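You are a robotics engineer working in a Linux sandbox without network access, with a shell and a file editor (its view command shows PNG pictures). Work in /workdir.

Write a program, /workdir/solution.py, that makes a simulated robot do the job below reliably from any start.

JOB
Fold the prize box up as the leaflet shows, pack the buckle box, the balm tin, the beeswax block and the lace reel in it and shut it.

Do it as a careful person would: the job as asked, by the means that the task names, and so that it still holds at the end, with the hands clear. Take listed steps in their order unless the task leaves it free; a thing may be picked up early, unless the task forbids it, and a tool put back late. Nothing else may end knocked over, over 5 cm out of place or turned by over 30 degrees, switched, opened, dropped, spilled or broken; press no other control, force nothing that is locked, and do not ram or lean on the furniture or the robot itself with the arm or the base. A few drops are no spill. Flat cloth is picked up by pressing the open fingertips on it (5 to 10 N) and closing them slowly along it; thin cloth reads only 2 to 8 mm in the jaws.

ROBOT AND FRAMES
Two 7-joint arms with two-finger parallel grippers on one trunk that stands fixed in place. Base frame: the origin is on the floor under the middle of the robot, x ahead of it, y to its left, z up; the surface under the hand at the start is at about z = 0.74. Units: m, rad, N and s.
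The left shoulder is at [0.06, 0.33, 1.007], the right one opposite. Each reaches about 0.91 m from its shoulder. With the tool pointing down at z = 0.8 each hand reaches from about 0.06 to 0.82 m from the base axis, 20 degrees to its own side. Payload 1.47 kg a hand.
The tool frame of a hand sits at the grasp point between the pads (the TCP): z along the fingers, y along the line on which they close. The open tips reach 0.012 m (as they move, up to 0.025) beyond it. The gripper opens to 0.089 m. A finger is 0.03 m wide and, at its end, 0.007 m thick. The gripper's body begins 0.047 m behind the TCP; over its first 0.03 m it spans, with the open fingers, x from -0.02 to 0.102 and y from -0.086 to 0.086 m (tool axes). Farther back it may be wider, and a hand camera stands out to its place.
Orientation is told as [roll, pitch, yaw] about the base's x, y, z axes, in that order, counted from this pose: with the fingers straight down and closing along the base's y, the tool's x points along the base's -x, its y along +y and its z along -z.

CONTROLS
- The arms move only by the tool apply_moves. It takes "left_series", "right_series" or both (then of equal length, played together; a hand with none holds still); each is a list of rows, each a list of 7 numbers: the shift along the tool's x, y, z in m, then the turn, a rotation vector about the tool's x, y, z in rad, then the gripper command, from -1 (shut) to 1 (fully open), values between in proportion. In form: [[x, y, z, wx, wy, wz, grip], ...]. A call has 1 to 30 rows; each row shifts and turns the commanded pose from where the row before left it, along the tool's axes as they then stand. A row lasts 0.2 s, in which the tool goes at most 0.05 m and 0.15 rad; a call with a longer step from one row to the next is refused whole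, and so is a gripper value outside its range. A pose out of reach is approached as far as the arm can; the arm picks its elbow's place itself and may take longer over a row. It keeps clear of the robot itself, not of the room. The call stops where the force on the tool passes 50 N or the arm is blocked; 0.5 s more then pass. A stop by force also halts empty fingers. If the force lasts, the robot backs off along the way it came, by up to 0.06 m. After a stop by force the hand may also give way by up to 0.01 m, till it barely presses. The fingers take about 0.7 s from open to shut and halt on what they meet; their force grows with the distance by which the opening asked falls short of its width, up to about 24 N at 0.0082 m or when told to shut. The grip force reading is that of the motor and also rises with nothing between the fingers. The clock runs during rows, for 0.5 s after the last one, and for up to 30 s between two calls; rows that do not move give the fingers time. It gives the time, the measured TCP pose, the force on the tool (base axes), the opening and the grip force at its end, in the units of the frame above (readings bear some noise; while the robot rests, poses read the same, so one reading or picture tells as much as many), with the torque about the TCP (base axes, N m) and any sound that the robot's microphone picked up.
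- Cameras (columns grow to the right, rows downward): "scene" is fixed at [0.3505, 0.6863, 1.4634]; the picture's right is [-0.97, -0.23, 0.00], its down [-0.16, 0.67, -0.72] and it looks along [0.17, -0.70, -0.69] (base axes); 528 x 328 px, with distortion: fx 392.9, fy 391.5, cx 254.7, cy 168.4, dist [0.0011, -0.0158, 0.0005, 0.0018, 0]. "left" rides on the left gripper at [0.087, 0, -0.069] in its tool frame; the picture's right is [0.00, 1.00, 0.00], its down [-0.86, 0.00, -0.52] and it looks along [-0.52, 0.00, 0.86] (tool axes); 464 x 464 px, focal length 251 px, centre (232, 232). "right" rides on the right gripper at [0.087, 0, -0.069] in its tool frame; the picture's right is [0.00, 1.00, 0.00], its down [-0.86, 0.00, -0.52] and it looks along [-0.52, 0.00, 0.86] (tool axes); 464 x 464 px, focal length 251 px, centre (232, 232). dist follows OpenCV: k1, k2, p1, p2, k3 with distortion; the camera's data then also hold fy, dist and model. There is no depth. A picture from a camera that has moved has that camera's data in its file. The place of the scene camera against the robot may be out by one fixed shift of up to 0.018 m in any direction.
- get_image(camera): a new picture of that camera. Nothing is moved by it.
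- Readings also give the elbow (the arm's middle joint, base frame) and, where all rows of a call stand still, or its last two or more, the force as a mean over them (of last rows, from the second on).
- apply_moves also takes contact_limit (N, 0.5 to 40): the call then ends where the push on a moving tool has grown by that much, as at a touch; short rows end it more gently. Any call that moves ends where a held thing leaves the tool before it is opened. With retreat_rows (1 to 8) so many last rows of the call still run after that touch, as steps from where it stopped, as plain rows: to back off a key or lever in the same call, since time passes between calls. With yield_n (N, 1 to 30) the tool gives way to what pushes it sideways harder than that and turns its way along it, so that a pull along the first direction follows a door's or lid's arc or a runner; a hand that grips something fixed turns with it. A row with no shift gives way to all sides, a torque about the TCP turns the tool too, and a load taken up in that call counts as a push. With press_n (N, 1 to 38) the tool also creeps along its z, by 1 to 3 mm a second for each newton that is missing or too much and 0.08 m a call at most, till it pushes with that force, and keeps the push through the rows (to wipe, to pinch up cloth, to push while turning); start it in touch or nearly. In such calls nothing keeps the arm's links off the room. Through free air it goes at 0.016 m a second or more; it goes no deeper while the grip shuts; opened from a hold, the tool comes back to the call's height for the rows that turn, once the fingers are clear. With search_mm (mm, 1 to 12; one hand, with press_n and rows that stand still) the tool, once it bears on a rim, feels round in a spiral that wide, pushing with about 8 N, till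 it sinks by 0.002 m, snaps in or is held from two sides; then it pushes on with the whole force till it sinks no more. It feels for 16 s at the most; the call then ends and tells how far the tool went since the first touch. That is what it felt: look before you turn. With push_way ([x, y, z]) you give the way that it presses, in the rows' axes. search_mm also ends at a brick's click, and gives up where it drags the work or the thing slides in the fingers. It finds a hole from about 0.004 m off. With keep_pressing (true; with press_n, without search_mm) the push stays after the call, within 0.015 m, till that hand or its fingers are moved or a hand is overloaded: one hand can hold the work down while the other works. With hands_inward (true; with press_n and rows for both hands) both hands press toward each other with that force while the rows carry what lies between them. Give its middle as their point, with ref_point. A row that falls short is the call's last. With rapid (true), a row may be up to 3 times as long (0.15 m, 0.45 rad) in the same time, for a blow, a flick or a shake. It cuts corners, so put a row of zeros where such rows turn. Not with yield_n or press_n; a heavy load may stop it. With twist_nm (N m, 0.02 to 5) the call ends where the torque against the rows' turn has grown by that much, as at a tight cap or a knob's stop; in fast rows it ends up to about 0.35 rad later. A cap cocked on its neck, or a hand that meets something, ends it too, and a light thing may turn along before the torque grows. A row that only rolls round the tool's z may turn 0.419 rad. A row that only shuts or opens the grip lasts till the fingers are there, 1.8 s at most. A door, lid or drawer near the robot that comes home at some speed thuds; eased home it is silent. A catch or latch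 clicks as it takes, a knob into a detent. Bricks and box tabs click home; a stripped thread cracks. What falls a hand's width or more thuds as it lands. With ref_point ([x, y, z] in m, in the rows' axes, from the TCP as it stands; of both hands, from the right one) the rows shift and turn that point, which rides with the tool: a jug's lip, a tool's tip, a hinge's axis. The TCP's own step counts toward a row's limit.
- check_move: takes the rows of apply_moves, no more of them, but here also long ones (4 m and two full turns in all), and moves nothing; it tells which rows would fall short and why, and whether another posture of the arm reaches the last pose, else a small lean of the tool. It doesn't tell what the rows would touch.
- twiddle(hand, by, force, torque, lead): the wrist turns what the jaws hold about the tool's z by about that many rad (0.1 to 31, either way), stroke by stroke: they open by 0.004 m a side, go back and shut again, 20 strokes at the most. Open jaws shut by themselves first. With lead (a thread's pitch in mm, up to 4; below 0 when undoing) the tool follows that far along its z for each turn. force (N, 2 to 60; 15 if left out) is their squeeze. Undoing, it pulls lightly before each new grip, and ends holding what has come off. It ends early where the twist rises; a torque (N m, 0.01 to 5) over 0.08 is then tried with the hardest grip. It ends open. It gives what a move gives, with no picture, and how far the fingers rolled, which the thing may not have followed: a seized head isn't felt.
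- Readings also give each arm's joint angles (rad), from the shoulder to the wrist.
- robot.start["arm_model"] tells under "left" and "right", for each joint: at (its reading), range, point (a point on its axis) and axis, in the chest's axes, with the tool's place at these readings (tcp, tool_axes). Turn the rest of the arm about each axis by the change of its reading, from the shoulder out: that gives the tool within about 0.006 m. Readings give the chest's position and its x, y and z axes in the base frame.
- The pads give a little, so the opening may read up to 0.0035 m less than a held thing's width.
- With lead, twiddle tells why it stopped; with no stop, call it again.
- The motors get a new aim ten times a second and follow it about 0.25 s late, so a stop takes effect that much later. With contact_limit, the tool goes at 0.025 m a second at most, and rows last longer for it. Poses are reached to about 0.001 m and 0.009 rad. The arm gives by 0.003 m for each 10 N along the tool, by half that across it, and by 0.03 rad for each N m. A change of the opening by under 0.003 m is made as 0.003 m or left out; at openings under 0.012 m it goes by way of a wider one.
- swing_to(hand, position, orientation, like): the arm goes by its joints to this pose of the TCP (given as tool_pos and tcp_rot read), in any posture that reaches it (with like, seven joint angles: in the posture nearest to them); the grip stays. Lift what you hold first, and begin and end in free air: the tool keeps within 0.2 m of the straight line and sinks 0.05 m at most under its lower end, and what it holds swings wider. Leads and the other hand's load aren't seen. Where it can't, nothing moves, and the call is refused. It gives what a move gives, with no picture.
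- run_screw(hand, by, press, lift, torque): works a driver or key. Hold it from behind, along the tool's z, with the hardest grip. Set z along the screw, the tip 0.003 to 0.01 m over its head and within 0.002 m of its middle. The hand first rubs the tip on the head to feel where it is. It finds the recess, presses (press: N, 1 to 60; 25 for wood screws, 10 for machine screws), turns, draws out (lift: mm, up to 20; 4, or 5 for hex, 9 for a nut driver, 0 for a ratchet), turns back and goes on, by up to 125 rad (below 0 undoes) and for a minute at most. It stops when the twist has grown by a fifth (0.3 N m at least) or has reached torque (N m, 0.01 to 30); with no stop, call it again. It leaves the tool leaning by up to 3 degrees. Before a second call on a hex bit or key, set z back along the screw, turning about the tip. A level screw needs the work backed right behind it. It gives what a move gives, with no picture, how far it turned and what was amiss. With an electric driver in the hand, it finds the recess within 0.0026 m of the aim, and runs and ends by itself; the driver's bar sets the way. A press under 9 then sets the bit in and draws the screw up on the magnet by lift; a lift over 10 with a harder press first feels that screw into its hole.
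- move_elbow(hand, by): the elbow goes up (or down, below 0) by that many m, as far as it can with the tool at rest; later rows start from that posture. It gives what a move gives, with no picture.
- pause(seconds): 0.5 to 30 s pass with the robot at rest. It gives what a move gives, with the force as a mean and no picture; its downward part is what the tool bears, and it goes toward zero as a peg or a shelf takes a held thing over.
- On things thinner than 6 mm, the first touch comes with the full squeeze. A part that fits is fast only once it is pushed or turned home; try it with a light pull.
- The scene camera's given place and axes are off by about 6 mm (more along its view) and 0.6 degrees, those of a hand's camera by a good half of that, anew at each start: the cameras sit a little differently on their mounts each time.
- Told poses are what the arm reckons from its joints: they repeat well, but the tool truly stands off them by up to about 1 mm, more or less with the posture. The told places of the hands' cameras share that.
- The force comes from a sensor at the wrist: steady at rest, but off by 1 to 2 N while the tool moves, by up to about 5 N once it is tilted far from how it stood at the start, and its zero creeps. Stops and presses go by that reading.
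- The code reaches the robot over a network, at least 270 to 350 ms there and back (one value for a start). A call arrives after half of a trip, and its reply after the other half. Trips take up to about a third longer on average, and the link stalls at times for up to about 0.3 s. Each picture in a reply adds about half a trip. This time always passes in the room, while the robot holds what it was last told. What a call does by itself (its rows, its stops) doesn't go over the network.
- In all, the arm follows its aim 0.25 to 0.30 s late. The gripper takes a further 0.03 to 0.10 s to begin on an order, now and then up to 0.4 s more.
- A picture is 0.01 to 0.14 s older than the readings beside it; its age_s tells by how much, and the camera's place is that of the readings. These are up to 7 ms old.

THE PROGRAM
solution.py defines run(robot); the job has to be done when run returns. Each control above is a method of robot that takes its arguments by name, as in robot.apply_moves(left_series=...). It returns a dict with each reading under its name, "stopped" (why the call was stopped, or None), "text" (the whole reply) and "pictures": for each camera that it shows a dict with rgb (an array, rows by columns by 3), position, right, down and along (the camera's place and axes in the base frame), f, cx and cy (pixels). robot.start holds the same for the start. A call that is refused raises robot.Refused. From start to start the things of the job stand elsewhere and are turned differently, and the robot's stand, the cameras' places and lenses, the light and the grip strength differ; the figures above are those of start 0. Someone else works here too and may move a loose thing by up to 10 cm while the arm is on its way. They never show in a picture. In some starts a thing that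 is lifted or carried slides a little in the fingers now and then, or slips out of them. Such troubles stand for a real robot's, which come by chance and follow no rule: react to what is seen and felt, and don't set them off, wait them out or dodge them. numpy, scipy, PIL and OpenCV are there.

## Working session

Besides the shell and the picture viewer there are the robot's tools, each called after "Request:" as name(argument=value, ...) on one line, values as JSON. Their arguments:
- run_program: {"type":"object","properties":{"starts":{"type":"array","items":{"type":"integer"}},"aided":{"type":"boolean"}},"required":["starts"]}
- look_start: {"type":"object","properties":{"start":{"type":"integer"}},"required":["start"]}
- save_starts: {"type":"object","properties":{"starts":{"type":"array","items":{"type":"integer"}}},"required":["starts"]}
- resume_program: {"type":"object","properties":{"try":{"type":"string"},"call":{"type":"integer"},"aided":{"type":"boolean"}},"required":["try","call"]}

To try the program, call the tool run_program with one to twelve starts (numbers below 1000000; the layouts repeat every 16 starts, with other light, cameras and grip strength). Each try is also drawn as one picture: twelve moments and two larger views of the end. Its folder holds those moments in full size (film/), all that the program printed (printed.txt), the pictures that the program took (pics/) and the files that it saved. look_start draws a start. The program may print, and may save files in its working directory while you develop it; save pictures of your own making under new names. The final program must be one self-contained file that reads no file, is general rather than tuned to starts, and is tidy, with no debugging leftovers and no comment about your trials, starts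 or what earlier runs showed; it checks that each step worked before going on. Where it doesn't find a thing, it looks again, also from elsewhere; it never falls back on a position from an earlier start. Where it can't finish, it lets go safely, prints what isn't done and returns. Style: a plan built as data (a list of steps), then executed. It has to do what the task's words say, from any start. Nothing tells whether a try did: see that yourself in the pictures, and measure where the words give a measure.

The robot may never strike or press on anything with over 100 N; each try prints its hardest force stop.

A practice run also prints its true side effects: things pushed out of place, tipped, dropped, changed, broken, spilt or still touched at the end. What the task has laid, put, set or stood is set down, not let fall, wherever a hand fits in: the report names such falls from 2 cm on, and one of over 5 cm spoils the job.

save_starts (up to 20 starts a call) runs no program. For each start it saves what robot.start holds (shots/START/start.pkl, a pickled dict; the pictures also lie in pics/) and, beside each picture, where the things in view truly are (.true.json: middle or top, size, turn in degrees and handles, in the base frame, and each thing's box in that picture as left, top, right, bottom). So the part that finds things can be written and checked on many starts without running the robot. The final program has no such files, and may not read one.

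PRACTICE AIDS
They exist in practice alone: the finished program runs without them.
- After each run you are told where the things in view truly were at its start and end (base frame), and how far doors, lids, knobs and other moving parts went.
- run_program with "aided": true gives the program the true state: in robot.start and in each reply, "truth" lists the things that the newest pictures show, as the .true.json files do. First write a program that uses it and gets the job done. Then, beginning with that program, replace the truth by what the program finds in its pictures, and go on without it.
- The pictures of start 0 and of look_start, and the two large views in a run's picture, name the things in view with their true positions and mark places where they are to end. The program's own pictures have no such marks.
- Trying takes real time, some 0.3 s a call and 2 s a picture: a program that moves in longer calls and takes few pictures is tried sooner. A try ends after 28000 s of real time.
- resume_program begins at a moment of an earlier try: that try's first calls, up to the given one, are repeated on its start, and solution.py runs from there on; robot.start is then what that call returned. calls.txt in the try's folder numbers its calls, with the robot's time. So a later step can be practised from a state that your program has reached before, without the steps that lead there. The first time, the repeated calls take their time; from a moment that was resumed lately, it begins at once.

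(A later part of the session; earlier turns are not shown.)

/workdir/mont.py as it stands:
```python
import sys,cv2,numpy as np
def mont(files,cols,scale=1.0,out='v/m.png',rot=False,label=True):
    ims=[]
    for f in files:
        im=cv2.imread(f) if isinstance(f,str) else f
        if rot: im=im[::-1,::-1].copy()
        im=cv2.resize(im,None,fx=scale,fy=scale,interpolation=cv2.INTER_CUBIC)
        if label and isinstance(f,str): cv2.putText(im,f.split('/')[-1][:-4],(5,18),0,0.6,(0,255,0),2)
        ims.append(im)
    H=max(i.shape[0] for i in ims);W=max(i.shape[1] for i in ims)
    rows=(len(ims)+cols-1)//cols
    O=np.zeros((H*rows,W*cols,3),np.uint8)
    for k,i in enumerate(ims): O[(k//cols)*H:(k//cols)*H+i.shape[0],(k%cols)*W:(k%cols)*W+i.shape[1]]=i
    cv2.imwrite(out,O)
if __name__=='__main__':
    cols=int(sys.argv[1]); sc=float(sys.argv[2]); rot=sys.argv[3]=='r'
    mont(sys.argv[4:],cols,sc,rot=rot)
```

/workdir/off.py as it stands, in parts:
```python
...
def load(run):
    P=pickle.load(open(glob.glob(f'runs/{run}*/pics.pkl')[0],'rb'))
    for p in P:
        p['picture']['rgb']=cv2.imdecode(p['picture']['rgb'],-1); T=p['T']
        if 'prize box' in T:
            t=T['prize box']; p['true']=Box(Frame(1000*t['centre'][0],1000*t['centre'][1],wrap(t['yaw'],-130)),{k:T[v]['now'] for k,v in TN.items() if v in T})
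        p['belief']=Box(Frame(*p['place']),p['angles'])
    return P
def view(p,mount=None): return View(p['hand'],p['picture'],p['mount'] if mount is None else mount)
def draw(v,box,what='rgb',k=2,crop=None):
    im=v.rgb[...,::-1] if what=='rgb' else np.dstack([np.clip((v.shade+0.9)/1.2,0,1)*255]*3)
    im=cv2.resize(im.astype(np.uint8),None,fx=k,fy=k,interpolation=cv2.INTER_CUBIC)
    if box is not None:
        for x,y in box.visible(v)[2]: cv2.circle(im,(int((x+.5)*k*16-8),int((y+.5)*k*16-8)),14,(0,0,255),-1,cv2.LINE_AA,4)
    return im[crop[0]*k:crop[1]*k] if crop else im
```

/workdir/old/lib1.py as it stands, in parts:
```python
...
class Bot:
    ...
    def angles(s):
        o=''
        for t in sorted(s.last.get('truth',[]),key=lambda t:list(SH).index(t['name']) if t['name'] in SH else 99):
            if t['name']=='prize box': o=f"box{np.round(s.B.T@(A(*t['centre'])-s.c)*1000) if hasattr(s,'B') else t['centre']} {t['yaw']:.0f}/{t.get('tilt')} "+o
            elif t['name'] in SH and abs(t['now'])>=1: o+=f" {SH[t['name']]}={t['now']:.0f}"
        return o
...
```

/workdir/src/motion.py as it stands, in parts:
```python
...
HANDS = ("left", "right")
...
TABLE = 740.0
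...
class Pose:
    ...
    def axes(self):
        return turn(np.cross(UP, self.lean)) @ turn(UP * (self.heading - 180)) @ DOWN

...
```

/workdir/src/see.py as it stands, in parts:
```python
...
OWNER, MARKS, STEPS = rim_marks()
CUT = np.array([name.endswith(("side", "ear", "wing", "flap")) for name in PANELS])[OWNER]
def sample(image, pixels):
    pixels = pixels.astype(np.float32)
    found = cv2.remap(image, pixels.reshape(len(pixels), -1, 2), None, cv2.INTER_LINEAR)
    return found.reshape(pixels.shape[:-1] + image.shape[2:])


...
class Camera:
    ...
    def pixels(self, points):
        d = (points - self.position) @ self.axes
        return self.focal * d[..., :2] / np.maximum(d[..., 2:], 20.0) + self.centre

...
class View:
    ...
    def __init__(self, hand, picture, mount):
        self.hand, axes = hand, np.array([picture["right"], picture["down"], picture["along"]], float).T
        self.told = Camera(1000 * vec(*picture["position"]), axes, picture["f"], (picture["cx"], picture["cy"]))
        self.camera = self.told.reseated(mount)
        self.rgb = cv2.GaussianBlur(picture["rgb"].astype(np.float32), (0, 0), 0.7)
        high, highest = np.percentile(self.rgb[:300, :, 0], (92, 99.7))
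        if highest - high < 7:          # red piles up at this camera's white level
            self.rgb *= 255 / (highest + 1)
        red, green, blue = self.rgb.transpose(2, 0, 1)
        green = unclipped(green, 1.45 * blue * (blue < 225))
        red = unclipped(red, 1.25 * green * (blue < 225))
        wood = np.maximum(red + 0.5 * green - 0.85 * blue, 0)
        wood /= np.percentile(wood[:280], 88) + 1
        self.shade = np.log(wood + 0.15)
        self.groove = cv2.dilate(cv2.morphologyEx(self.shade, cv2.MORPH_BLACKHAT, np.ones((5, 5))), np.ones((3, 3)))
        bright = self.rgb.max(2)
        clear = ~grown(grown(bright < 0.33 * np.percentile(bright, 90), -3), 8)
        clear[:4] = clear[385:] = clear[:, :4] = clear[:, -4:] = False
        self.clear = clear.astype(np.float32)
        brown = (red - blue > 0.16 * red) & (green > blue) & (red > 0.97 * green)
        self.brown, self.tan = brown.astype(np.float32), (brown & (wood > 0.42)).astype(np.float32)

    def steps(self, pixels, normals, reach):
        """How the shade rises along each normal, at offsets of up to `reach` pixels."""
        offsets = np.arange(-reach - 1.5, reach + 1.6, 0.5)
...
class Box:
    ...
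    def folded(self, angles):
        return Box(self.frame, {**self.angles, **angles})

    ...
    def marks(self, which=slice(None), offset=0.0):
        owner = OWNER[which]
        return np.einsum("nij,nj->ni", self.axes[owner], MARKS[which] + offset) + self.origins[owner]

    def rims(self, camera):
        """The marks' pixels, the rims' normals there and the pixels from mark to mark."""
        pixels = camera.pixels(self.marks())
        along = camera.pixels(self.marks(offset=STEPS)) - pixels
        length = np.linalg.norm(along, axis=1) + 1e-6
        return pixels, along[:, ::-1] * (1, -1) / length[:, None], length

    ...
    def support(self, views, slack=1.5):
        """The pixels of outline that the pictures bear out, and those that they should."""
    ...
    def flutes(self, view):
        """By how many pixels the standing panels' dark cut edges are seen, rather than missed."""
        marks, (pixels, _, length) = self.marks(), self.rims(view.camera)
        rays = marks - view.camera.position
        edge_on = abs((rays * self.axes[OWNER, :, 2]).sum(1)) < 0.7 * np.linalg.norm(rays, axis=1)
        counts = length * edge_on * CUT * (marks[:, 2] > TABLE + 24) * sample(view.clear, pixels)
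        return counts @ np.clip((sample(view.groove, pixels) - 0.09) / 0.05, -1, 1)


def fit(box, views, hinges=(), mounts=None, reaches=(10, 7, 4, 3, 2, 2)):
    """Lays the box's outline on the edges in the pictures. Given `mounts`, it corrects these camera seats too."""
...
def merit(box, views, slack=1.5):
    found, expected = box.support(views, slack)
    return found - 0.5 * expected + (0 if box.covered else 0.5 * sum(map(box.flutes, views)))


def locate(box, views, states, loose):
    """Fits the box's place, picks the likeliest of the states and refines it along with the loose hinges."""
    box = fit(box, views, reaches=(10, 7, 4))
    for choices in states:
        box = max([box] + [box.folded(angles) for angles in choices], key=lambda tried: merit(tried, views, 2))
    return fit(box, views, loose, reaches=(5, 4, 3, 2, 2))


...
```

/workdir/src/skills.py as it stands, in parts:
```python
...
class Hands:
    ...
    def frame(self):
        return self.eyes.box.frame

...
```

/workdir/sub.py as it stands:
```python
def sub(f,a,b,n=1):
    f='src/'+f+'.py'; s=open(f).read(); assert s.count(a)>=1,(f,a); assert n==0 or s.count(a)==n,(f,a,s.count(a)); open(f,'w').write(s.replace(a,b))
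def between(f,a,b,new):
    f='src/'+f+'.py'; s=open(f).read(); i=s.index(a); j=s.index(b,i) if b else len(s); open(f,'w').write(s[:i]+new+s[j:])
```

```bash
cd /workdir && cat > t36.py <<'E'
exec(open('off.py').read())
P=[p for p in load('067_start73') if p['n'] in (124,126,136,138)]
print([(p['n'],p['by'][:3]) for p in P])
ims=[]
for p in P[:2]:
    v=view(p); ims+= [draw(v,p['true'],k=2,crop=(0,330)),draw(v,None,'shade',k=2,crop=(0,330))]
mont(ims,2)
V=[view(p) for p in P[:2]]; b=P[0]['true']
for a in range(-30,91,6):
    t=b.folded({'left front ear':a}); print(a,[round(merit(t,[v],2)) for v in V],[np.round(t.support([v],2)) for v in V],[round(t.flutes(v)) for v in V])
E
python t36.py
```

```text
[(124, ['view', 'over_box', 'look']), (126, ['view', 'over_box', 'look']), (136, ['view', 'over_box', 'look']), (138, ['view', 'over_box', 'look'])]
-30 [274, 304] [array([1017., 1103.]), array([868., 959.])] [-381, -170]
-24 [272, 308] [array([1008., 1092.]), array([873., 961.])] [-380, -171]
-18 [277, 316] [array([1002., 1078.]), array([883., 960.])] [-372, -174]
-12 [282, 324] [array([ 993., 1064.]), array([901., 972.])] [-357, -181]
-6 [287, 345] [array([ 993., 1064.]), array([ 944., 1012.])] [-347, -187]
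0 [285, 332] [array([ 993., 1063.]), array([ 955., 1027.])] [-352, -219]
6 [283, 321] [array([ 987., 1063.]), array([ 933., 1001.])] [-345, -223]
12 [294, 316] [array([ 987., 1058.]), array([929., 997.])] [-328, -229]
18 [292, 316] [array([ 987., 1058.]), array([929., 997.])] [-334, -230]
24 [288, 316] [array([ 987., 1058.]), array([929., 997.])] [-340, -229]
30 [285, 317] [array([ 987., 1058.]), array([929., 997.])] [-346, -228]
36 [281, 317] [array([ 988., 1058.]), array([929., 997.])] [-356, -228]
42 [274, 314] [array([ 991., 1058.]), array([924., 991.])] [-376, -228]
48 [272, 312] [array([ 987., 1053.]), array([921., 989.])] [-377, -229]
54 [274, 310] [array([ 987., 1053.]), array([918., 986.])] [-374, -230]
60 [273, 307] [array([ 987., 1053.]), array([912., 980.])] [-375, -230]
66 [273, 302] [array([ 987., 1053.]), array([906., 973.])] [-376, -234]
72 [271, 299] [array([ 987., 1053.]), array([902., 970.])] [-380, -236]
78 [268, 299] [array([ 987., 1057.]), array([902., 970.])] [-382, -237]
84 [280, 300] [array([ 987., 1057.]), array([902., 970.])] [-358, -234]
90 [267, 297] [array([ 987., 1057.]), array([902., 970.])] [-383, -240]
```

View /workdir/v/m.png

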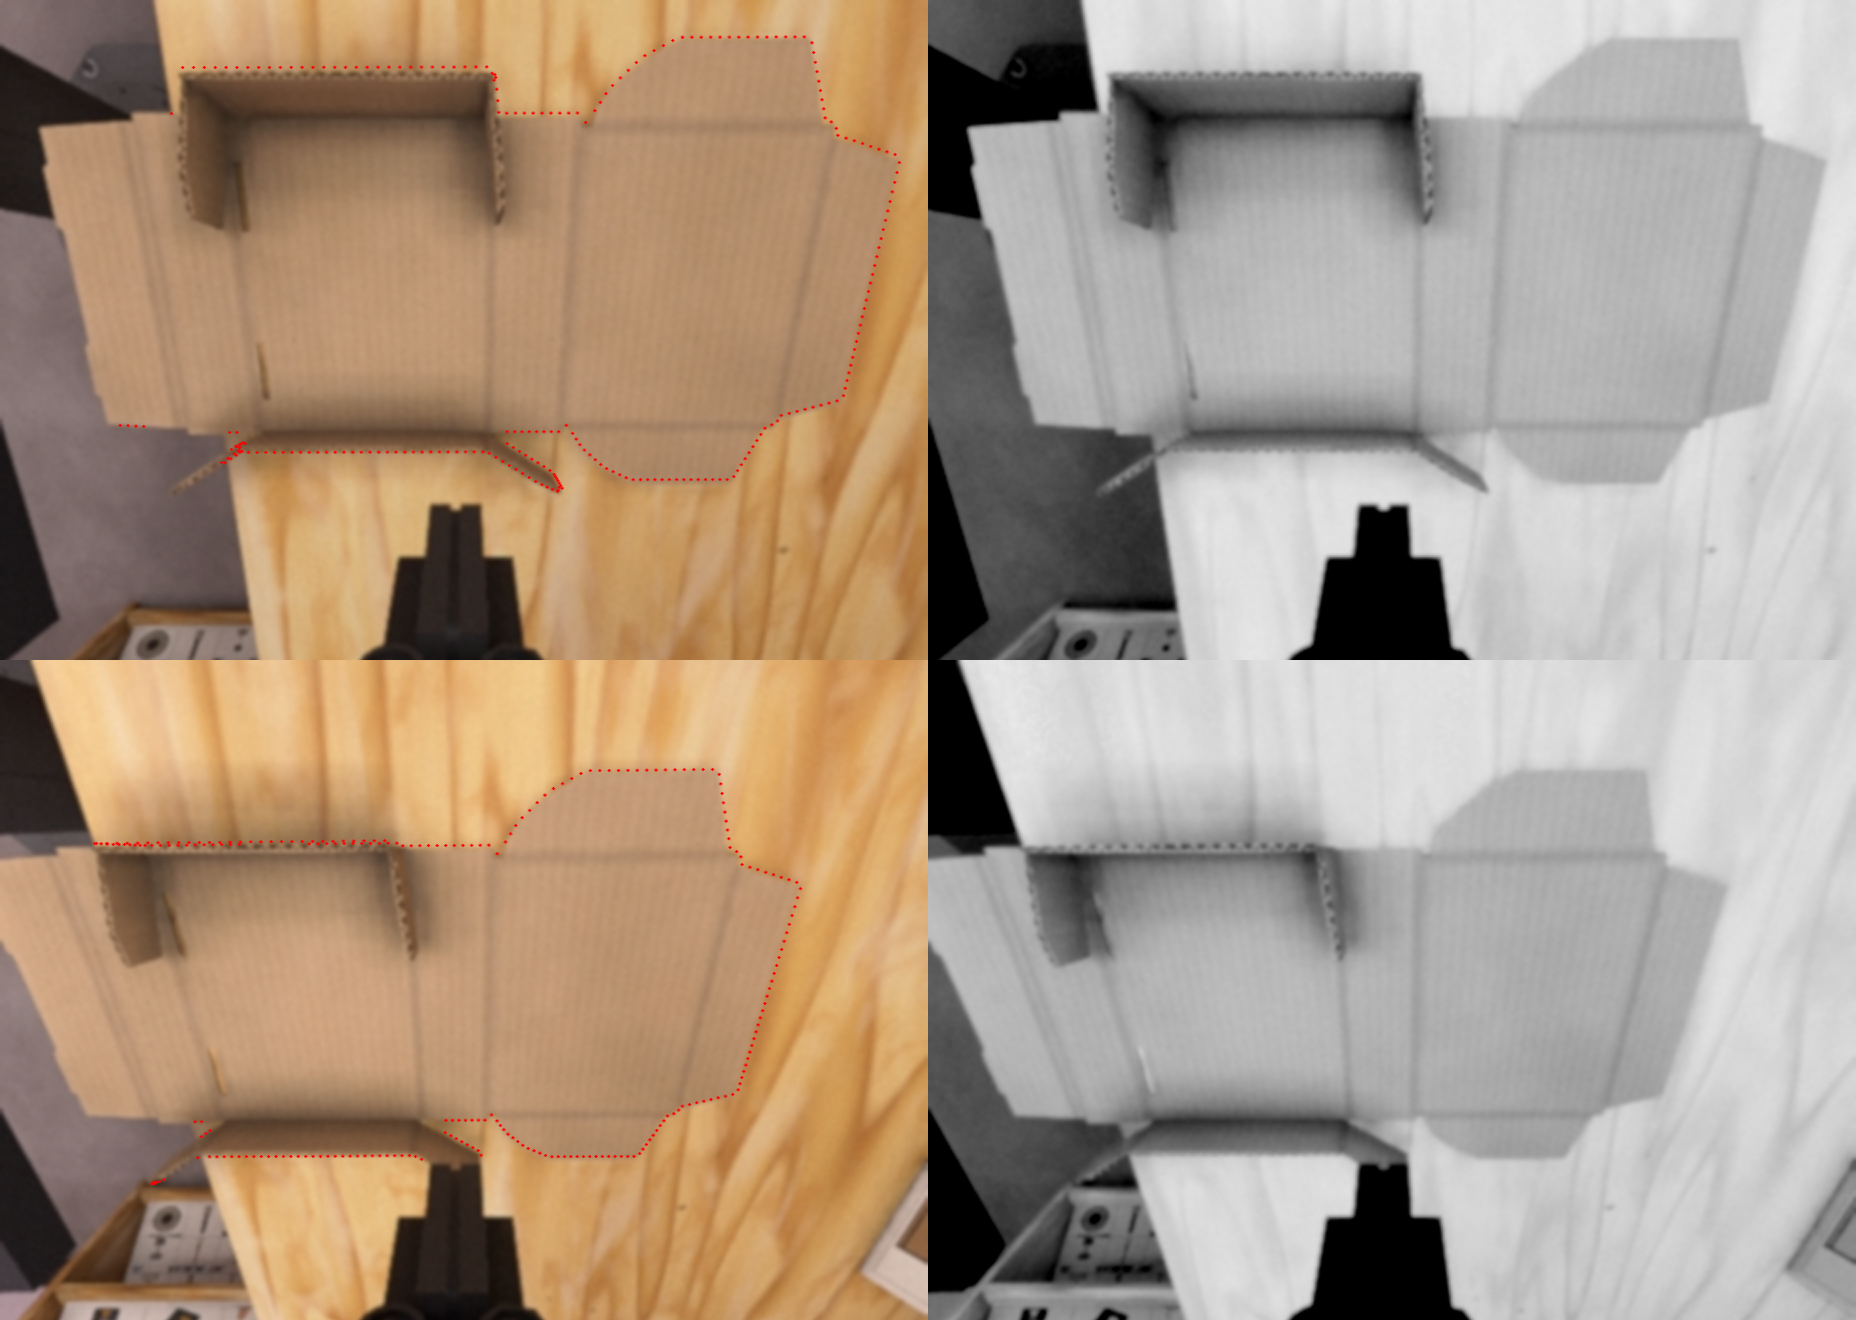

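```bash
cd /workdir && cat t26.py; cat > t37.py <<'E'
exec(open('off.py').read())
from multiprocessing import Pool
EARN=[h+e for h in HANDS for e in (' front ear',' back ear')]
def groove(v,k,d=3): return cv2.dilate(cv2.morphologyEx(v.shade,cv2.MORPH_BLACKHAT,np.ones((k,k))),np.ones((d,d)))
def fl(self,view,g,lo,w):
    marks, (pixels, _, length) = self.marks(), self.rims(view.camera)
    rays = marks - view.camera.position
    edge_on = abs((rays * self.axes[OWNER, :, 2]).sum(1)) < 0.7 * np.linalg.norm(rays, axis=1)
    counts = length * edge_on * CUT * (marks[:, 2] > TABLE + 24) * sample(view.clear, pixels)
    return counts @ np.clip((sample(g, pixels) - lo) / w, -1, 1)
VAR=[(5,3,.09,.05),(5,5,.07,.04),(7,3,.09,.05),(7,5,.09,.05),(7,5,.12,.06),(9,5,.12,.06),(9,5,.15,.08),(9,3,.12,.06),(11,5,.15,.08)]
def one(run):
    out=[]
    try: P=load(run)
    except Exception: return out
    P=[p for p in P if p['by'][2]=='look']
    for a,b in zip(P,P[1:]):
        if not(a['step']==b['step'] and b['n']-a['n']<=3 and np.allclose(a['place'],b['place']) and (a['step'].startswith('turn') or a['step']=='fold up the right side')): continue
        V=[view(a),view(b)]; box=fit(a['belief'],V,reaches=(10,7,4)); T=b['true']
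        if a['step'].startswith('fold'): box=locate(a['belief'],V,[[{'right side':x} for x in range(0,126,5)]],a['loose'])
        G={kd:[groove(v,*kd) for v in V] for kd in {x[:2] for x in VAR}}
        for e in EARN:
            A=np.array([83]+list(range(-30,91,6))); M=[]
            for x in A:
                t=box.folded({e:x}); f,ex=t.support(V,2)
                M.append([f-.5*ex+.5*sum(fl(t,v,g,lo,w) for v,g in zip(V,G[k,d])) for k,d,lo,w in VAR])
            M=np.array(M); good=(A>=55)==(T.angles[e]>=55)
            out.append((run,a['n'],e,T.angles[e]>=55,M[good].max(0)-M[~good].max(0)))
    return out
runs=[r[5:] for r in sorted(sum([glob.glob(f'runs/{a}_*') for a in ('058','059','065','067')],[]))]
R=sum(Pool(2).map(one,runs),[])
for turned in (True,False):
    M=np.array([r[4] for r in R if r[3]==turned]); print(turned,len(M))
    for i,v in enumerate(VAR): print(v,np.percentile(M[:,i],(0,1,5,25,50)).round(),(M[:,i]<0).sum())
print([(r[:3],r[4].round()) for r in R if r[4][0]<8][:20])
E
time python t37.py
```

```text
import sys
S=sys.argv[1]
exec(open('off.py').read().replace("f'src/{f}.py'","f'{S}/{f}.py'"))
names=[s.name for s in PLAN]; R=[]; 
for d in sorted(sum([glob.glob(f'runs/{r}*') for r in sys.argv[2:]],[])):
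    A=load(d[5:]); P=[p for p in A if 'look' in p['by'][:3] and 'true' in p]; i=0
    sv=[p for p in A if 'survey' in p['by'][:3]][:4]
    if len(sv)==4:
        v=[view(p) for p in sv]; b=search(sv[0]['belief'],v); g=Ground(v); print(d[5:],'survey err %.0f'%np.linalg.norm(b.frame.origin-sv[3]['true'].frame.origin),np.array(b.support(v,4)).round(),'edge',g.edge,'blocked',(g.map<0).sum(),end=' | ')
    low=[]
    while i<len(P):
        ps=[P[i]]
        if i+1<len(P) and P[i+1]['n']-P[i]['n']<=3 and np.allclose(P[i+1]['place'],P[i]['place']) and 'bring' not in P[i]['by']: ps.append(P[i+1])
        i+=len(ps); p=ps[-1]; step=PLAN[names.index(p['step'])]; v=[view(q) for q in ps]; t=p['true']
        b=locate(p['belief'],v,step.states if len(ps)==2 else (),p['loose']); s=b.support(v,2)
        e=np.linalg.norm(b.frame.origin-t.frame.origin); ae=[abs(b.angles[k]-t.angles[k]) for c in step.states if len(ps)==2 and len(c[0])==1 for k in c[0]]
        if p['mount'].any(): R.append((s[0]/s[1],e,abs(b.frame.yaw-t.frame.yaw),max(ae,default=np.nan)))
        if s[0]/s[1]<.72 or (e>5 and p['mount'].any()) or max(ae,default=0)>14: low.append(f"{p['n']}:{s[0]/s[1]:.2f},{e:.0f}mm,{max(ae,default=0):.0f}")
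    print(*low)
np.set_printoptions(precision=2); print(len(R)); print(np.nanpercentile(R,[0,2,50,90,98,100],axis=0).T)
True 240
(5, 3, 0.09, 0.05) [-40. -30.  14.  46.  66.] 6
(5, 5, 0.07, 0.04) [-13.  -3.  30.  72.  90.] 5
(7, 3, 0.09, 0.05) [-33. -24.  18.  52.  74.] 6
(7, 5, 0.09, 0.05) [-18.  -9.  28.  71.  92.] 6
(7, 5, 0.12, 0.06) [-37. -28.  17.  57.  83.] 6
(9, 5, 0.12, 0.06) [-34. -21.  21.  63.  88.] 6
(9, 5, 0.15, 0.08) [-43. -34.  14.  48.  77.] 6
(9, 3, 0.12, 0.06) [-43. -32.  12.  46.  68.] 6
(11, 5, 0.15, 0.08) [-41. -33.  18.  54.  81.] 6
False 244
(5, 3, 0.09, 0.05) [ 21.  36.  60.  85. 128.] 0
(5, 5, 0.07, 0.04) [ 35.  45.  69.  86. 134.] 0
(7, 3, 0.09, 0.05) [ 24.  38.  62.  86. 134.] 0
(7, 5, 0.09, 0.05) [ 41.  47.  63.  85. 137.] 0
(7, 5, 0.12, 0.06) [ 40.  45.  66.  93. 137.] 0
(9, 5, 0.12, 0.06) [ 40.  44.  65.  93. 137.] 0
(9, 5, 0.15, 0.08) [ 38.  41.  60.  99. 135.] 0
(9, 3, 0.12, 0.06) [ 27.  36.  57.  97. 133.] 0
(11, 5, 0.15, 0.08) [ 37.  44.  64.  98. 135.] 0
[(('059_start35', 120, 'right front ear'), array([ 8., 22., 15., 20., 13., 18., 14., 14., 18.])), (('067_start73', 124, 'left front ear'), array([-28.,  -1., -20.,  -2., -23., -13., -26., -27., -24.])), (('067_start73', 136, 'left front ear'), array([-34.,  -4., -30., -10., -30., -23., -38., -42., -37.])), (('067_start73', 148, 'left front ear'), array([-32.,  -5., -25., -17., -32., -31., -40., -35., -40.])), (('067_start73', 160, 'left front ear'), array([-40., -13., -33., -18., -37., -34., -43., -43., -41.])), (('067_start73', 172, 'left front ear'), array([-19.,   3., -17.,  -7., -22., -17., -27., -26., -25.])), (('067_start73', 185, 'left front ear'), array([-24.,  -1., -23.,  -7., -24., -17., -29., -28., -26.]))]
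real	1m35.540s
user	2m58.412s
sys	0m1.661s
```

```bash
cd /workdir && cat > t36.py <<'E'
exec(open('off.py').read())
P=[p for p in load('067_start73') if p['n'] in (124,126)]
V=[view(p) for p in P]; b=fit(P[0]['belief'],V,reaches=(10,7,4)); print(b.frame.place,P[0]['true'].frame.place,{k:round(v) for k,v in b.angles.items() if v},{k:round(v) for k,v in P[0]['true'].angles.items() if v},P[0]['mount'])
ims=[]
for v in V:
  for im in (v.rgb[...,::-1],np.dstack([v.groove*1200]*3).clip(0,255)):
    im=cv2.resize(im.astype(np.uint8),None,fx=4,fy=4,interpolation=cv2.INTER_CUBIC)
    m=b.marks()
    for x,y in v.camera.pixels(m[CUT&(m[:,2]>TABLE+24)]): cv2.circle(im,(int((x+.5)*64-8),int((y+.5)*64-8)),20,(0,0,255),-1,cv2.LINE_AA,4)
    ims.append(im[100:640,160:1080])
mont(ims,2)
E
python t36.py; grep -n "turn in the left" -A16 runs/067_start73/moves.txt | head -40
```

```text
[ 474.5 -177.6  -90.1] [ 475. -177.  -90.] {'left side': 91, 'left front ear': 83, 'left back ear': 83, 'right side': 94, 'right front ear': -31, 'right back ear': -33} {'wall top': 0, 'left side': 87, 'left front ear': 81, 'left back ear': 83, 'left wing': 0, 'right side': 92, 'right front ear': -32, 'right back ear': -32} [ 2.1  3.5  0.5 -0.2 -0.1  0.3]
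112:[2] turn in the left ears (call 110) q41,-2,-16,120,-1,62,116 q21,15,-2,93,1,72,-72
113-111 press t=293.3 L(-140,81,130) e1 R(16,1,26) e1 box(-1,0) 0/0 
114-112 press t=294.6 L(-140,81,130) e1 R(15,1,13) e1 box(-1,0) 0/0 
115-113 press t=295.9 R(16,1,8) e3 rF(1,-2,5) box(-1,1) 0/0 
116-114 press t=297.0 R(16,1,8) e5 rF(0,-4,11) box(-1,1) 0/0 
117-115 turn_ears t=299.4 L(-140,81,13) e1 rF(0,-3,11) box(-1,1) 0/0 
118-116 turn_ears t=304.4 L(-58,55,15) e1 rF(0,-4,11) box(-1,1) 0/0 LS=88 LBE=146 
119-117 turn_ears t=308.3 rF(0,-3,11) box(-1,1) 0/0 
120-118 turn_ears t=311.0 L(-76,105,75) e0 rF(0,-4,11) box(-1,1) 0/0 LBE=83 
121-119 turn_ears t=314.4 L(-141,-81,14) e0 rF(0,-4,12) box(-1,1) 0/0 
122-120 turn_ears t=319.3 L(-59,-55,15) e1 rF(0,-4,11) box(-1,1) 0/0 LFE=142 
123-121 turn_ears t=323.1 rF(0,-3,11) box(-1,1) 0/0 
124-122 turn_ears t=325.9 L(-77,-106,75) e1 rF(0,-3,11) box(-1,1) 0/0 LFE=81 
125-123 go t=332.1 L(-310,-0,199) e1 R(64,61,219) e1 box(-1,1) 0/0 
126-125 go t=334.6 L(-310,0,200) e1 R(-23,110,236) e1 box(-1,1) 0/0 
127-  look 126 t=335 [ 475. -179.  -90.] s=0.96/2076 err(1.5,-0.5,0.1) LS=87/87 RFE=-37/-32 LFE=6/81 LBE=84/83
128-127 press t=343.8 L(-140,-81,130) e0 R(16,1,26) e1 box(-2,1) -0/0 
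```

View /workdir/v/m.png

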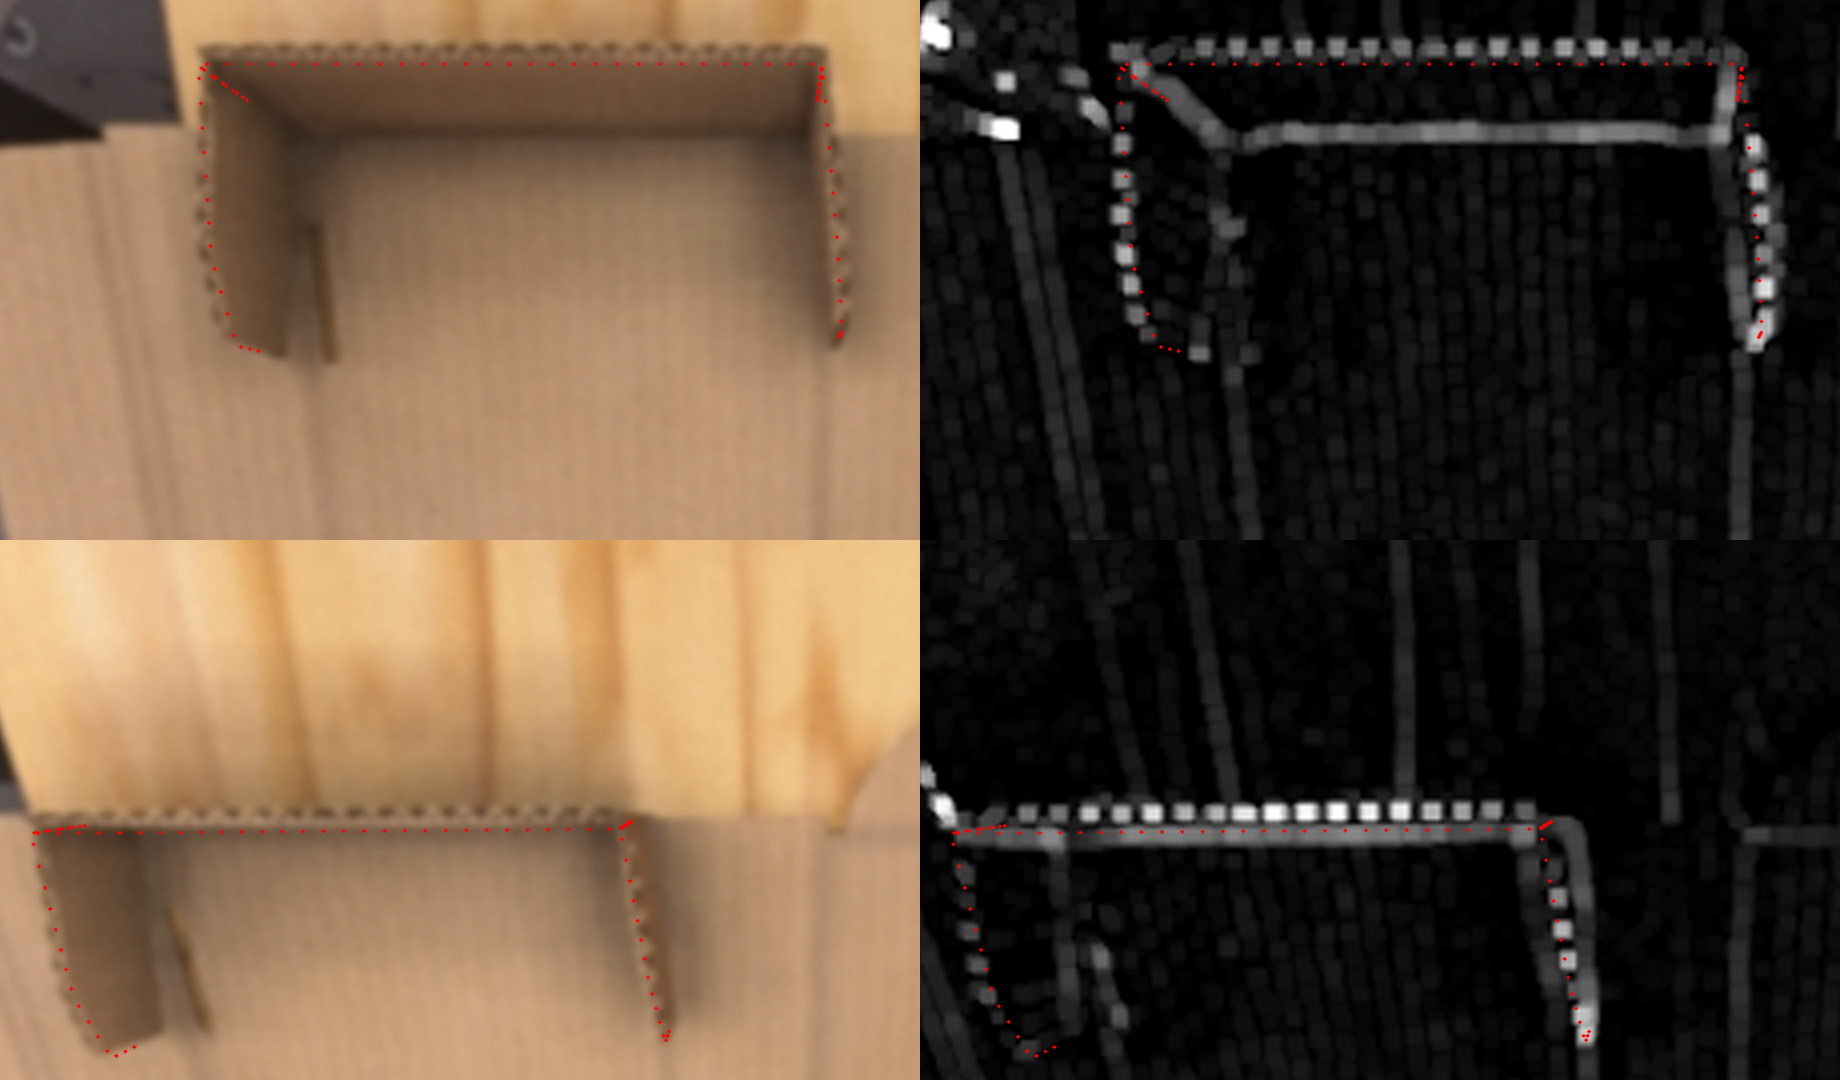

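```bash
cd /workdir && sed -i 's/^VAR=.*/VAR=[(5,3,.09,.05),(5,5,.07,.04),(5,5,.055,.03),(5,5,.045,.025),(5,5,.04,.04),(5,5,-2.0,.5),(5,5,-2.5,.5),(5,5,-3.0,.5),(7,5,-2.0,.5),(7,5,-2.7,.5),(5,7,.06,.03)]/; s/^    return counts @ np.clip((sample(g, pixels) - lo)/    if lo<0: lo=-lo*np.median(g[:280][view.brown[:280]>0]); w*=lo\n    return counts @ np.clip((sample(g, pixels) - lo)/' t37.py; time python t37.py
```

```text
True 240
(5, 3, 0.09, 0.05) [-40. -30.  14.  46.  66.] 6
(5, 5, 0.07, 0.04) [-13.  -3.  30.  72.  90.] 5
(5, 5, 0.055, 0.03) [ 0.  8. 43. 76. 91.] 0
(5, 5, 0.045, 0.025) [11. 19. 44. 73. 88.] 0
(5, 5, 0.04, 0.04) [14. 19. 34. 63. 76.] 0
(5, 5, -2.0, 0.5) [14. 33. 41. 61. 78.] 0
(5, 5, -2.5, 0.5) [19. 30. 46. 71. 85.] 0
(5, 5, -3.0, 0.5) [21. 26. 48. 77. 90.] 0
(7, 5, -2.0, 0.5) [17. 29. 45. 65. 79.] 0
(7, 5, -2.7, 0.5) [23. 33. 46. 77. 88.] 0
(5, 7, 0.06, 0.03) [10. 15. 48. 75. 93.] 0
False 244
(5, 3, 0.09, 0.05) [ 21.  36.  60.  85. 128.] 0
(5, 5, 0.07, 0.04) [ 35.  45.  69.  86. 134.] 0
(5, 5, 0.055, 0.03) [ 32.  46.  62.  78. 133.] 0
(5, 5, 0.045, 0.025) [ 28.  44.  53.  69. 129.] 0
(5, 5, 0.04, 0.04) [ 22.  36.  52.  67. 120.] 0
(5, 5, -2.0, 0.5) [ 24.  30.  38.  51. 122.] 0
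(5, 5, -2.5, 0.5) [ 30.  40.  46.  60. 128.] 0
(5, 5, -3.0, 0.5) [ 33.  42.  53.  71. 131.] 0
(7, 5, -2.0, 0.5) [  8.  30.  36.  46. 124.] 0
(7, 5, -2.7, 0.5) [ 25.  36.  41.  55. 129.] 0
(5, 7, 0.06, 0.03) [ 44.  48.  63.  80. 134.] 0
[(('059_start35', 120, 'right front ear'), array([ 8., 22., 32., 38., 27., 41., 41., 41., 38., 40., 37.])), (('067_start73', 124, 'left front ear'), array([-28.,  -1.,   8.,  21.,  21.,  48.,  43.,  35.,  49.,  46.,  13.])), (('067_start73', 136, 'left front ear'), array([-34.,  -4.,   9.,  18.,  21.,  46.,  38.,  31.,  45.,  40.,  16.])), (('067_start73', 148, 'left front ear'), array([-32.,  -5.,   6.,  14.,  17.,  35.,  27.,  21.,  41.,  28.,  15.])), (('067_start73', 160, 'left front ear'), array([-40., -13.,   0.,  11.,  14.,  38.,  32.,  23.,  45.,  33.,  10.])), (('067_start73', 172, 'left front ear'), array([-19.,   3.,  14.,  25.,  27.,  46.,  45.,  38.,  60.,  46.,  17.])), (('067_start73', 185, 'left front ear'), array([-24.,  -1.,  14.,  29.,  30.,  60.,  57.,  48.,  64.,  51.,  17.]))]
real	2m17.138s
user	4m20.093s
sys	0m1.281s
```

```bash
cd /workdir && cat > ed.py <<'E'
from sub import *
sub('see',"""        self.groove = cv2.dilate(cv2.morphologyEx(self.shade, cv2.MORPH_BLACKHAT, np.ones((5, 5))), np.ones((3, 3)))
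""","")
sub('see',"""        self.brown, self.tan = brown.astype(np.float32), (brown & (wood > 0.42)).astype(np.float32)
""","""        self.brown, self.tan = brown.astype(np.float32), (brown & (wood > 0.42)).astype(np.float32)
        groove = cv2.dilate(cv2.morphologyEx(self.shade, cv2.MORPH_BLACKHAT, np.ones((5, 5))), np.ones((5, 5)))
        self.groove = groove / np.median(np.append(groove[:280][brown[:280]], 0.02))      # about 1 on plain surfaces
""")
sub('see',"(sample(view.groove, pixels) - 0.09) / 0.05, -1, 1)","(sample(view.groove, pixels) - 3) / 1.5, -1, 1)")
E
python ed.py; (python t26.py old/src_067 058 059 065 067 > v/a.txt &  python t26.py src 058 059 065 067 > v/b.txt; wait); diff <(sed 's/survey.*|//' v/a.txt) <(sed 's/survey.*|//' v/b.txt); tail -5 v/b.txt; head -42 runs/067_start82/moves.txt
```

```text
8c8
< 059_start24  18:0.16,37mm,0 27:0.63,5mm,0 399:0.70,1mm,0 416:0.84,8mm,0
---
> 059_start24  18:0.16,37mm,0 27:0.63,5mm,0 399:0.65,1mm,0 416:0.84,8mm,0
30c30
< 067_start73  21:0.21,12mm,0 33:0.20,18mm,0 126:0.96,2mm,75 138:0.95,1mm,89 150:0.93,1mm,89 162:0.94,1mm,89 175:0.94,2mm,82 187:0.95,1mm,82
---
> 067_start73  21:0.21,12mm,0 33:0.20,18mm,0
37c37
< 067_start80  426:0.84,5mm,0
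---
> 067_start80  283:0.96,2mm,46 426:0.84,5mm,0
43c43
<  [ 0.1   0.33  1.5   2.59  3.72 53.47]
---
>  [ 0.1   0.33  1.49  2.59  3.72 53.47]
45c45
<  [ 0.01  0.05  0.87  2.95  6.78 89.22]]
---
>  [ 0.    0.05  0.9   3.5  12.47 45.98]]
806
[[ 0.49  0.8   0.97  0.99  1.    1.  ]
 [ 0.1   0.33  1.49  2.59  3.72 53.47]
 [ 0.    0.01  0.21  0.5   0.7   0.97]
 [ 0.    0.05  0.9   3.5  12.47 45.98]]
[0] fold up the left side (call 0) q78,-28,-54,126,-23,73,-145 q114,-41,-88,98,-41,85,-149
1 go t=2.4 L(330,210,320) e0 R(330,-260,320) e1 box(481,-194) -109/0 
2 unwind t=4.0 R(330,-259,319) e0 box(481,-194) -109/0 
5 go t=7.4 L(580,210,320) e0 R(580,-262,322) e3 box(481,-194) -109/0 
6 unwind t=10.0 L(580,210,320) e0 box(481,-194) -109/0 
7 unwind t=11.5 R(580,-260,320) e0 box(481,-194) -109/0 
10 press t=23.7 L(-70,-54,10) e0 R(72,271,16) e1 box(4,-1) -0/0 
11 press t=24.9 L(-70,-55,10) e0 R(72,272,11) e1 box(4,-1) -0/0 
12 press t=26.3 L(-70,-54,5) e2 lF(-0,-1,4) R(72,272,5) e2 rF(1,-1,4) box(4,-1) -0/0 
13 press t=27.6 L(-70,-54,6) e3 lF(-0,0,5) R(72,273,4) e7 rF(1,-5,11) box(4,-0) -0/0 
14 press t=28.6 L(-70,-54,6) e4 lF(-0,-0,4) R(72,273,4) e9 rF(2,-7,14) box(4,-0) -0/0 
15 press t=29.6 L(-70,-54,5) e4 lF(-0,-0,6) R(72,273,4) e9 rF(2,-7,14) box(4,-0) -0/0 
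16 drag t=32.3 L(-69,-141,5) e6 lF(-0,4,7) R(-11,215,5) e13 rF(4,3,11) box(-13,-54) 12/0 
17 drag t=34.1 L(-70,-54,11) e1 R(73,273,12) e0 box(5,14) -3/0 
18 go t=37.8 L(-309,-21,201) e1 q149,23,-129,131,20,65,-21 R(64,59,219) e1 box(5,14) -3/0 
19 unwind t=41.4 L(-310,-21,200) e0 box(5,14) -3/0 
  look 20 t=41 [ 124. -328.    1.] s=0.77/392 err(206.3,-285.1,97.7)
21 go t=47.0 L(209,307,200) e1 R(198,-2,219) e1 box(310,166) -98/0 
  look 22 t=47 [ 442. -159.  -97.] s=0.66/426 err(0.1,10.0,0.1)
23 go t=53.4 L(-307,-37,200) e1 R(63,60,219) e1 box(-0,-10) -0/0 
  look 24 t=53 [ 442. -154.  -97.] s=0.45/1230 err(-5.1,9.3,0.4)
25 go t=62.7 L(-443,-167,321) e1 R(24,-110,320) e0 box(-0,-10) -0/0 
28 go t=66.2 L(-474,82,320) e1 R(-7,140,320) e1 box(-0,-10) -0/0 
29 unwind t=67.9 L(-473,81,320) e0 box(-0,-10) -0/0 
32 go t=77.2 L(-307,-36,201) e1 R(64,61,220) e1 box(4,-3) -0/0 
  look 33 t=77 [ 123. -278. -176.] s=0.68/288 err(157.0,-292.5,-79.1)
34 let_go t=81.8 L(-341,-411,201) e0 R(-369,-28,220) e0 box(-317,-99) 79/0 
35 withdraw t=89.3 L(-228,-295,200) e0 box(-317,-99) 79/0 
36 withdraw t=103.5 R(-192,255,200) e1 box(-317,-99) 79/0 
37 unwind t=105.5 R(-191,255,200) e0 box(-317,-99) 79/0 
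38 withdraw t=106.8 L(-228,-295,200) e0 box(-317,-99) 79/0 
39 go t=111.6 L(-235,-403,320) e1 R(-203,66,320) e1 box(-317,-99) 79/0 
42 go t=115.2 L(-485,-386,320) e1 R(-453,82,320) e0 box(-317,-99) 79/0 
43 unwind t=116.2 R(-453,82,320) e0 box(-317,-99) 79/0 
46 go t=126.0 L(-64,60,218) e1 R(309,34,199) e2 box(2,-4) -1/0 
47 unwind t=128.1 R(308,35,200) e0 box(2,-4) -1/0 
49 go t=134.7 L(-308,-34,201) e1 R(-64,60,219) e0 box(2,-4) -1/0 
50 unwind t=137.0 R(-64,60,220) e0 box(2,-4) -1/0 
52 go t=143.7 L(-308,-34,201) e1 R(64,59,220) e1 box(2,-4) -1/0 
53 unwind t=145.3 R(63,59,219) e0 box(2,-4) -1/0 
55 press t=152.8 L(-124,0,24) e0 w50 R(6,1,21) e1 box(1,-2) -0/0 
56 press t=153.9 L(-123,0,24) e0 w50 R(6,0,14) e1 box(1,-2) -0/0 
```

```bash
cd /workdir && cat > t36.py <<'E'
exec(open('off.py').read())
P=[p for p in load('067_start82') if p['n']<45]
print([(p['n'],p['by'][1:3],p['hand']) for p in P])
mont([draw(view(p),p['true'],k=1,crop=(0,390)) for p in P if p['n']>10][:12],4)
E
python t36.py
```

```text
[(3, ['survey', 'do'], 'left'), (4, ['survey', 'do'], 'right'), (8, ['survey', 'do'], 'left'), (9, ['survey', 'do'], 'right'), (20, ['over_box', 'look'], 'right'), (22, ['over_box', 'look'], 'right'), (24, ['over_box', 'look'], 'right'), (26, ['survey', 'look'], 'left'), (27, ['survey', 'look'], 'right'), (30, ['survey', 'look'], 'left'), (31, ['survey', 'look'], 'right'), (33, ['over_box', 'look'], 'right'), (40, ['survey', 'do'], 'left'), (41, ['survey', 'do'], 'right'), (44, ['survey', 'do'], 'left')]
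```

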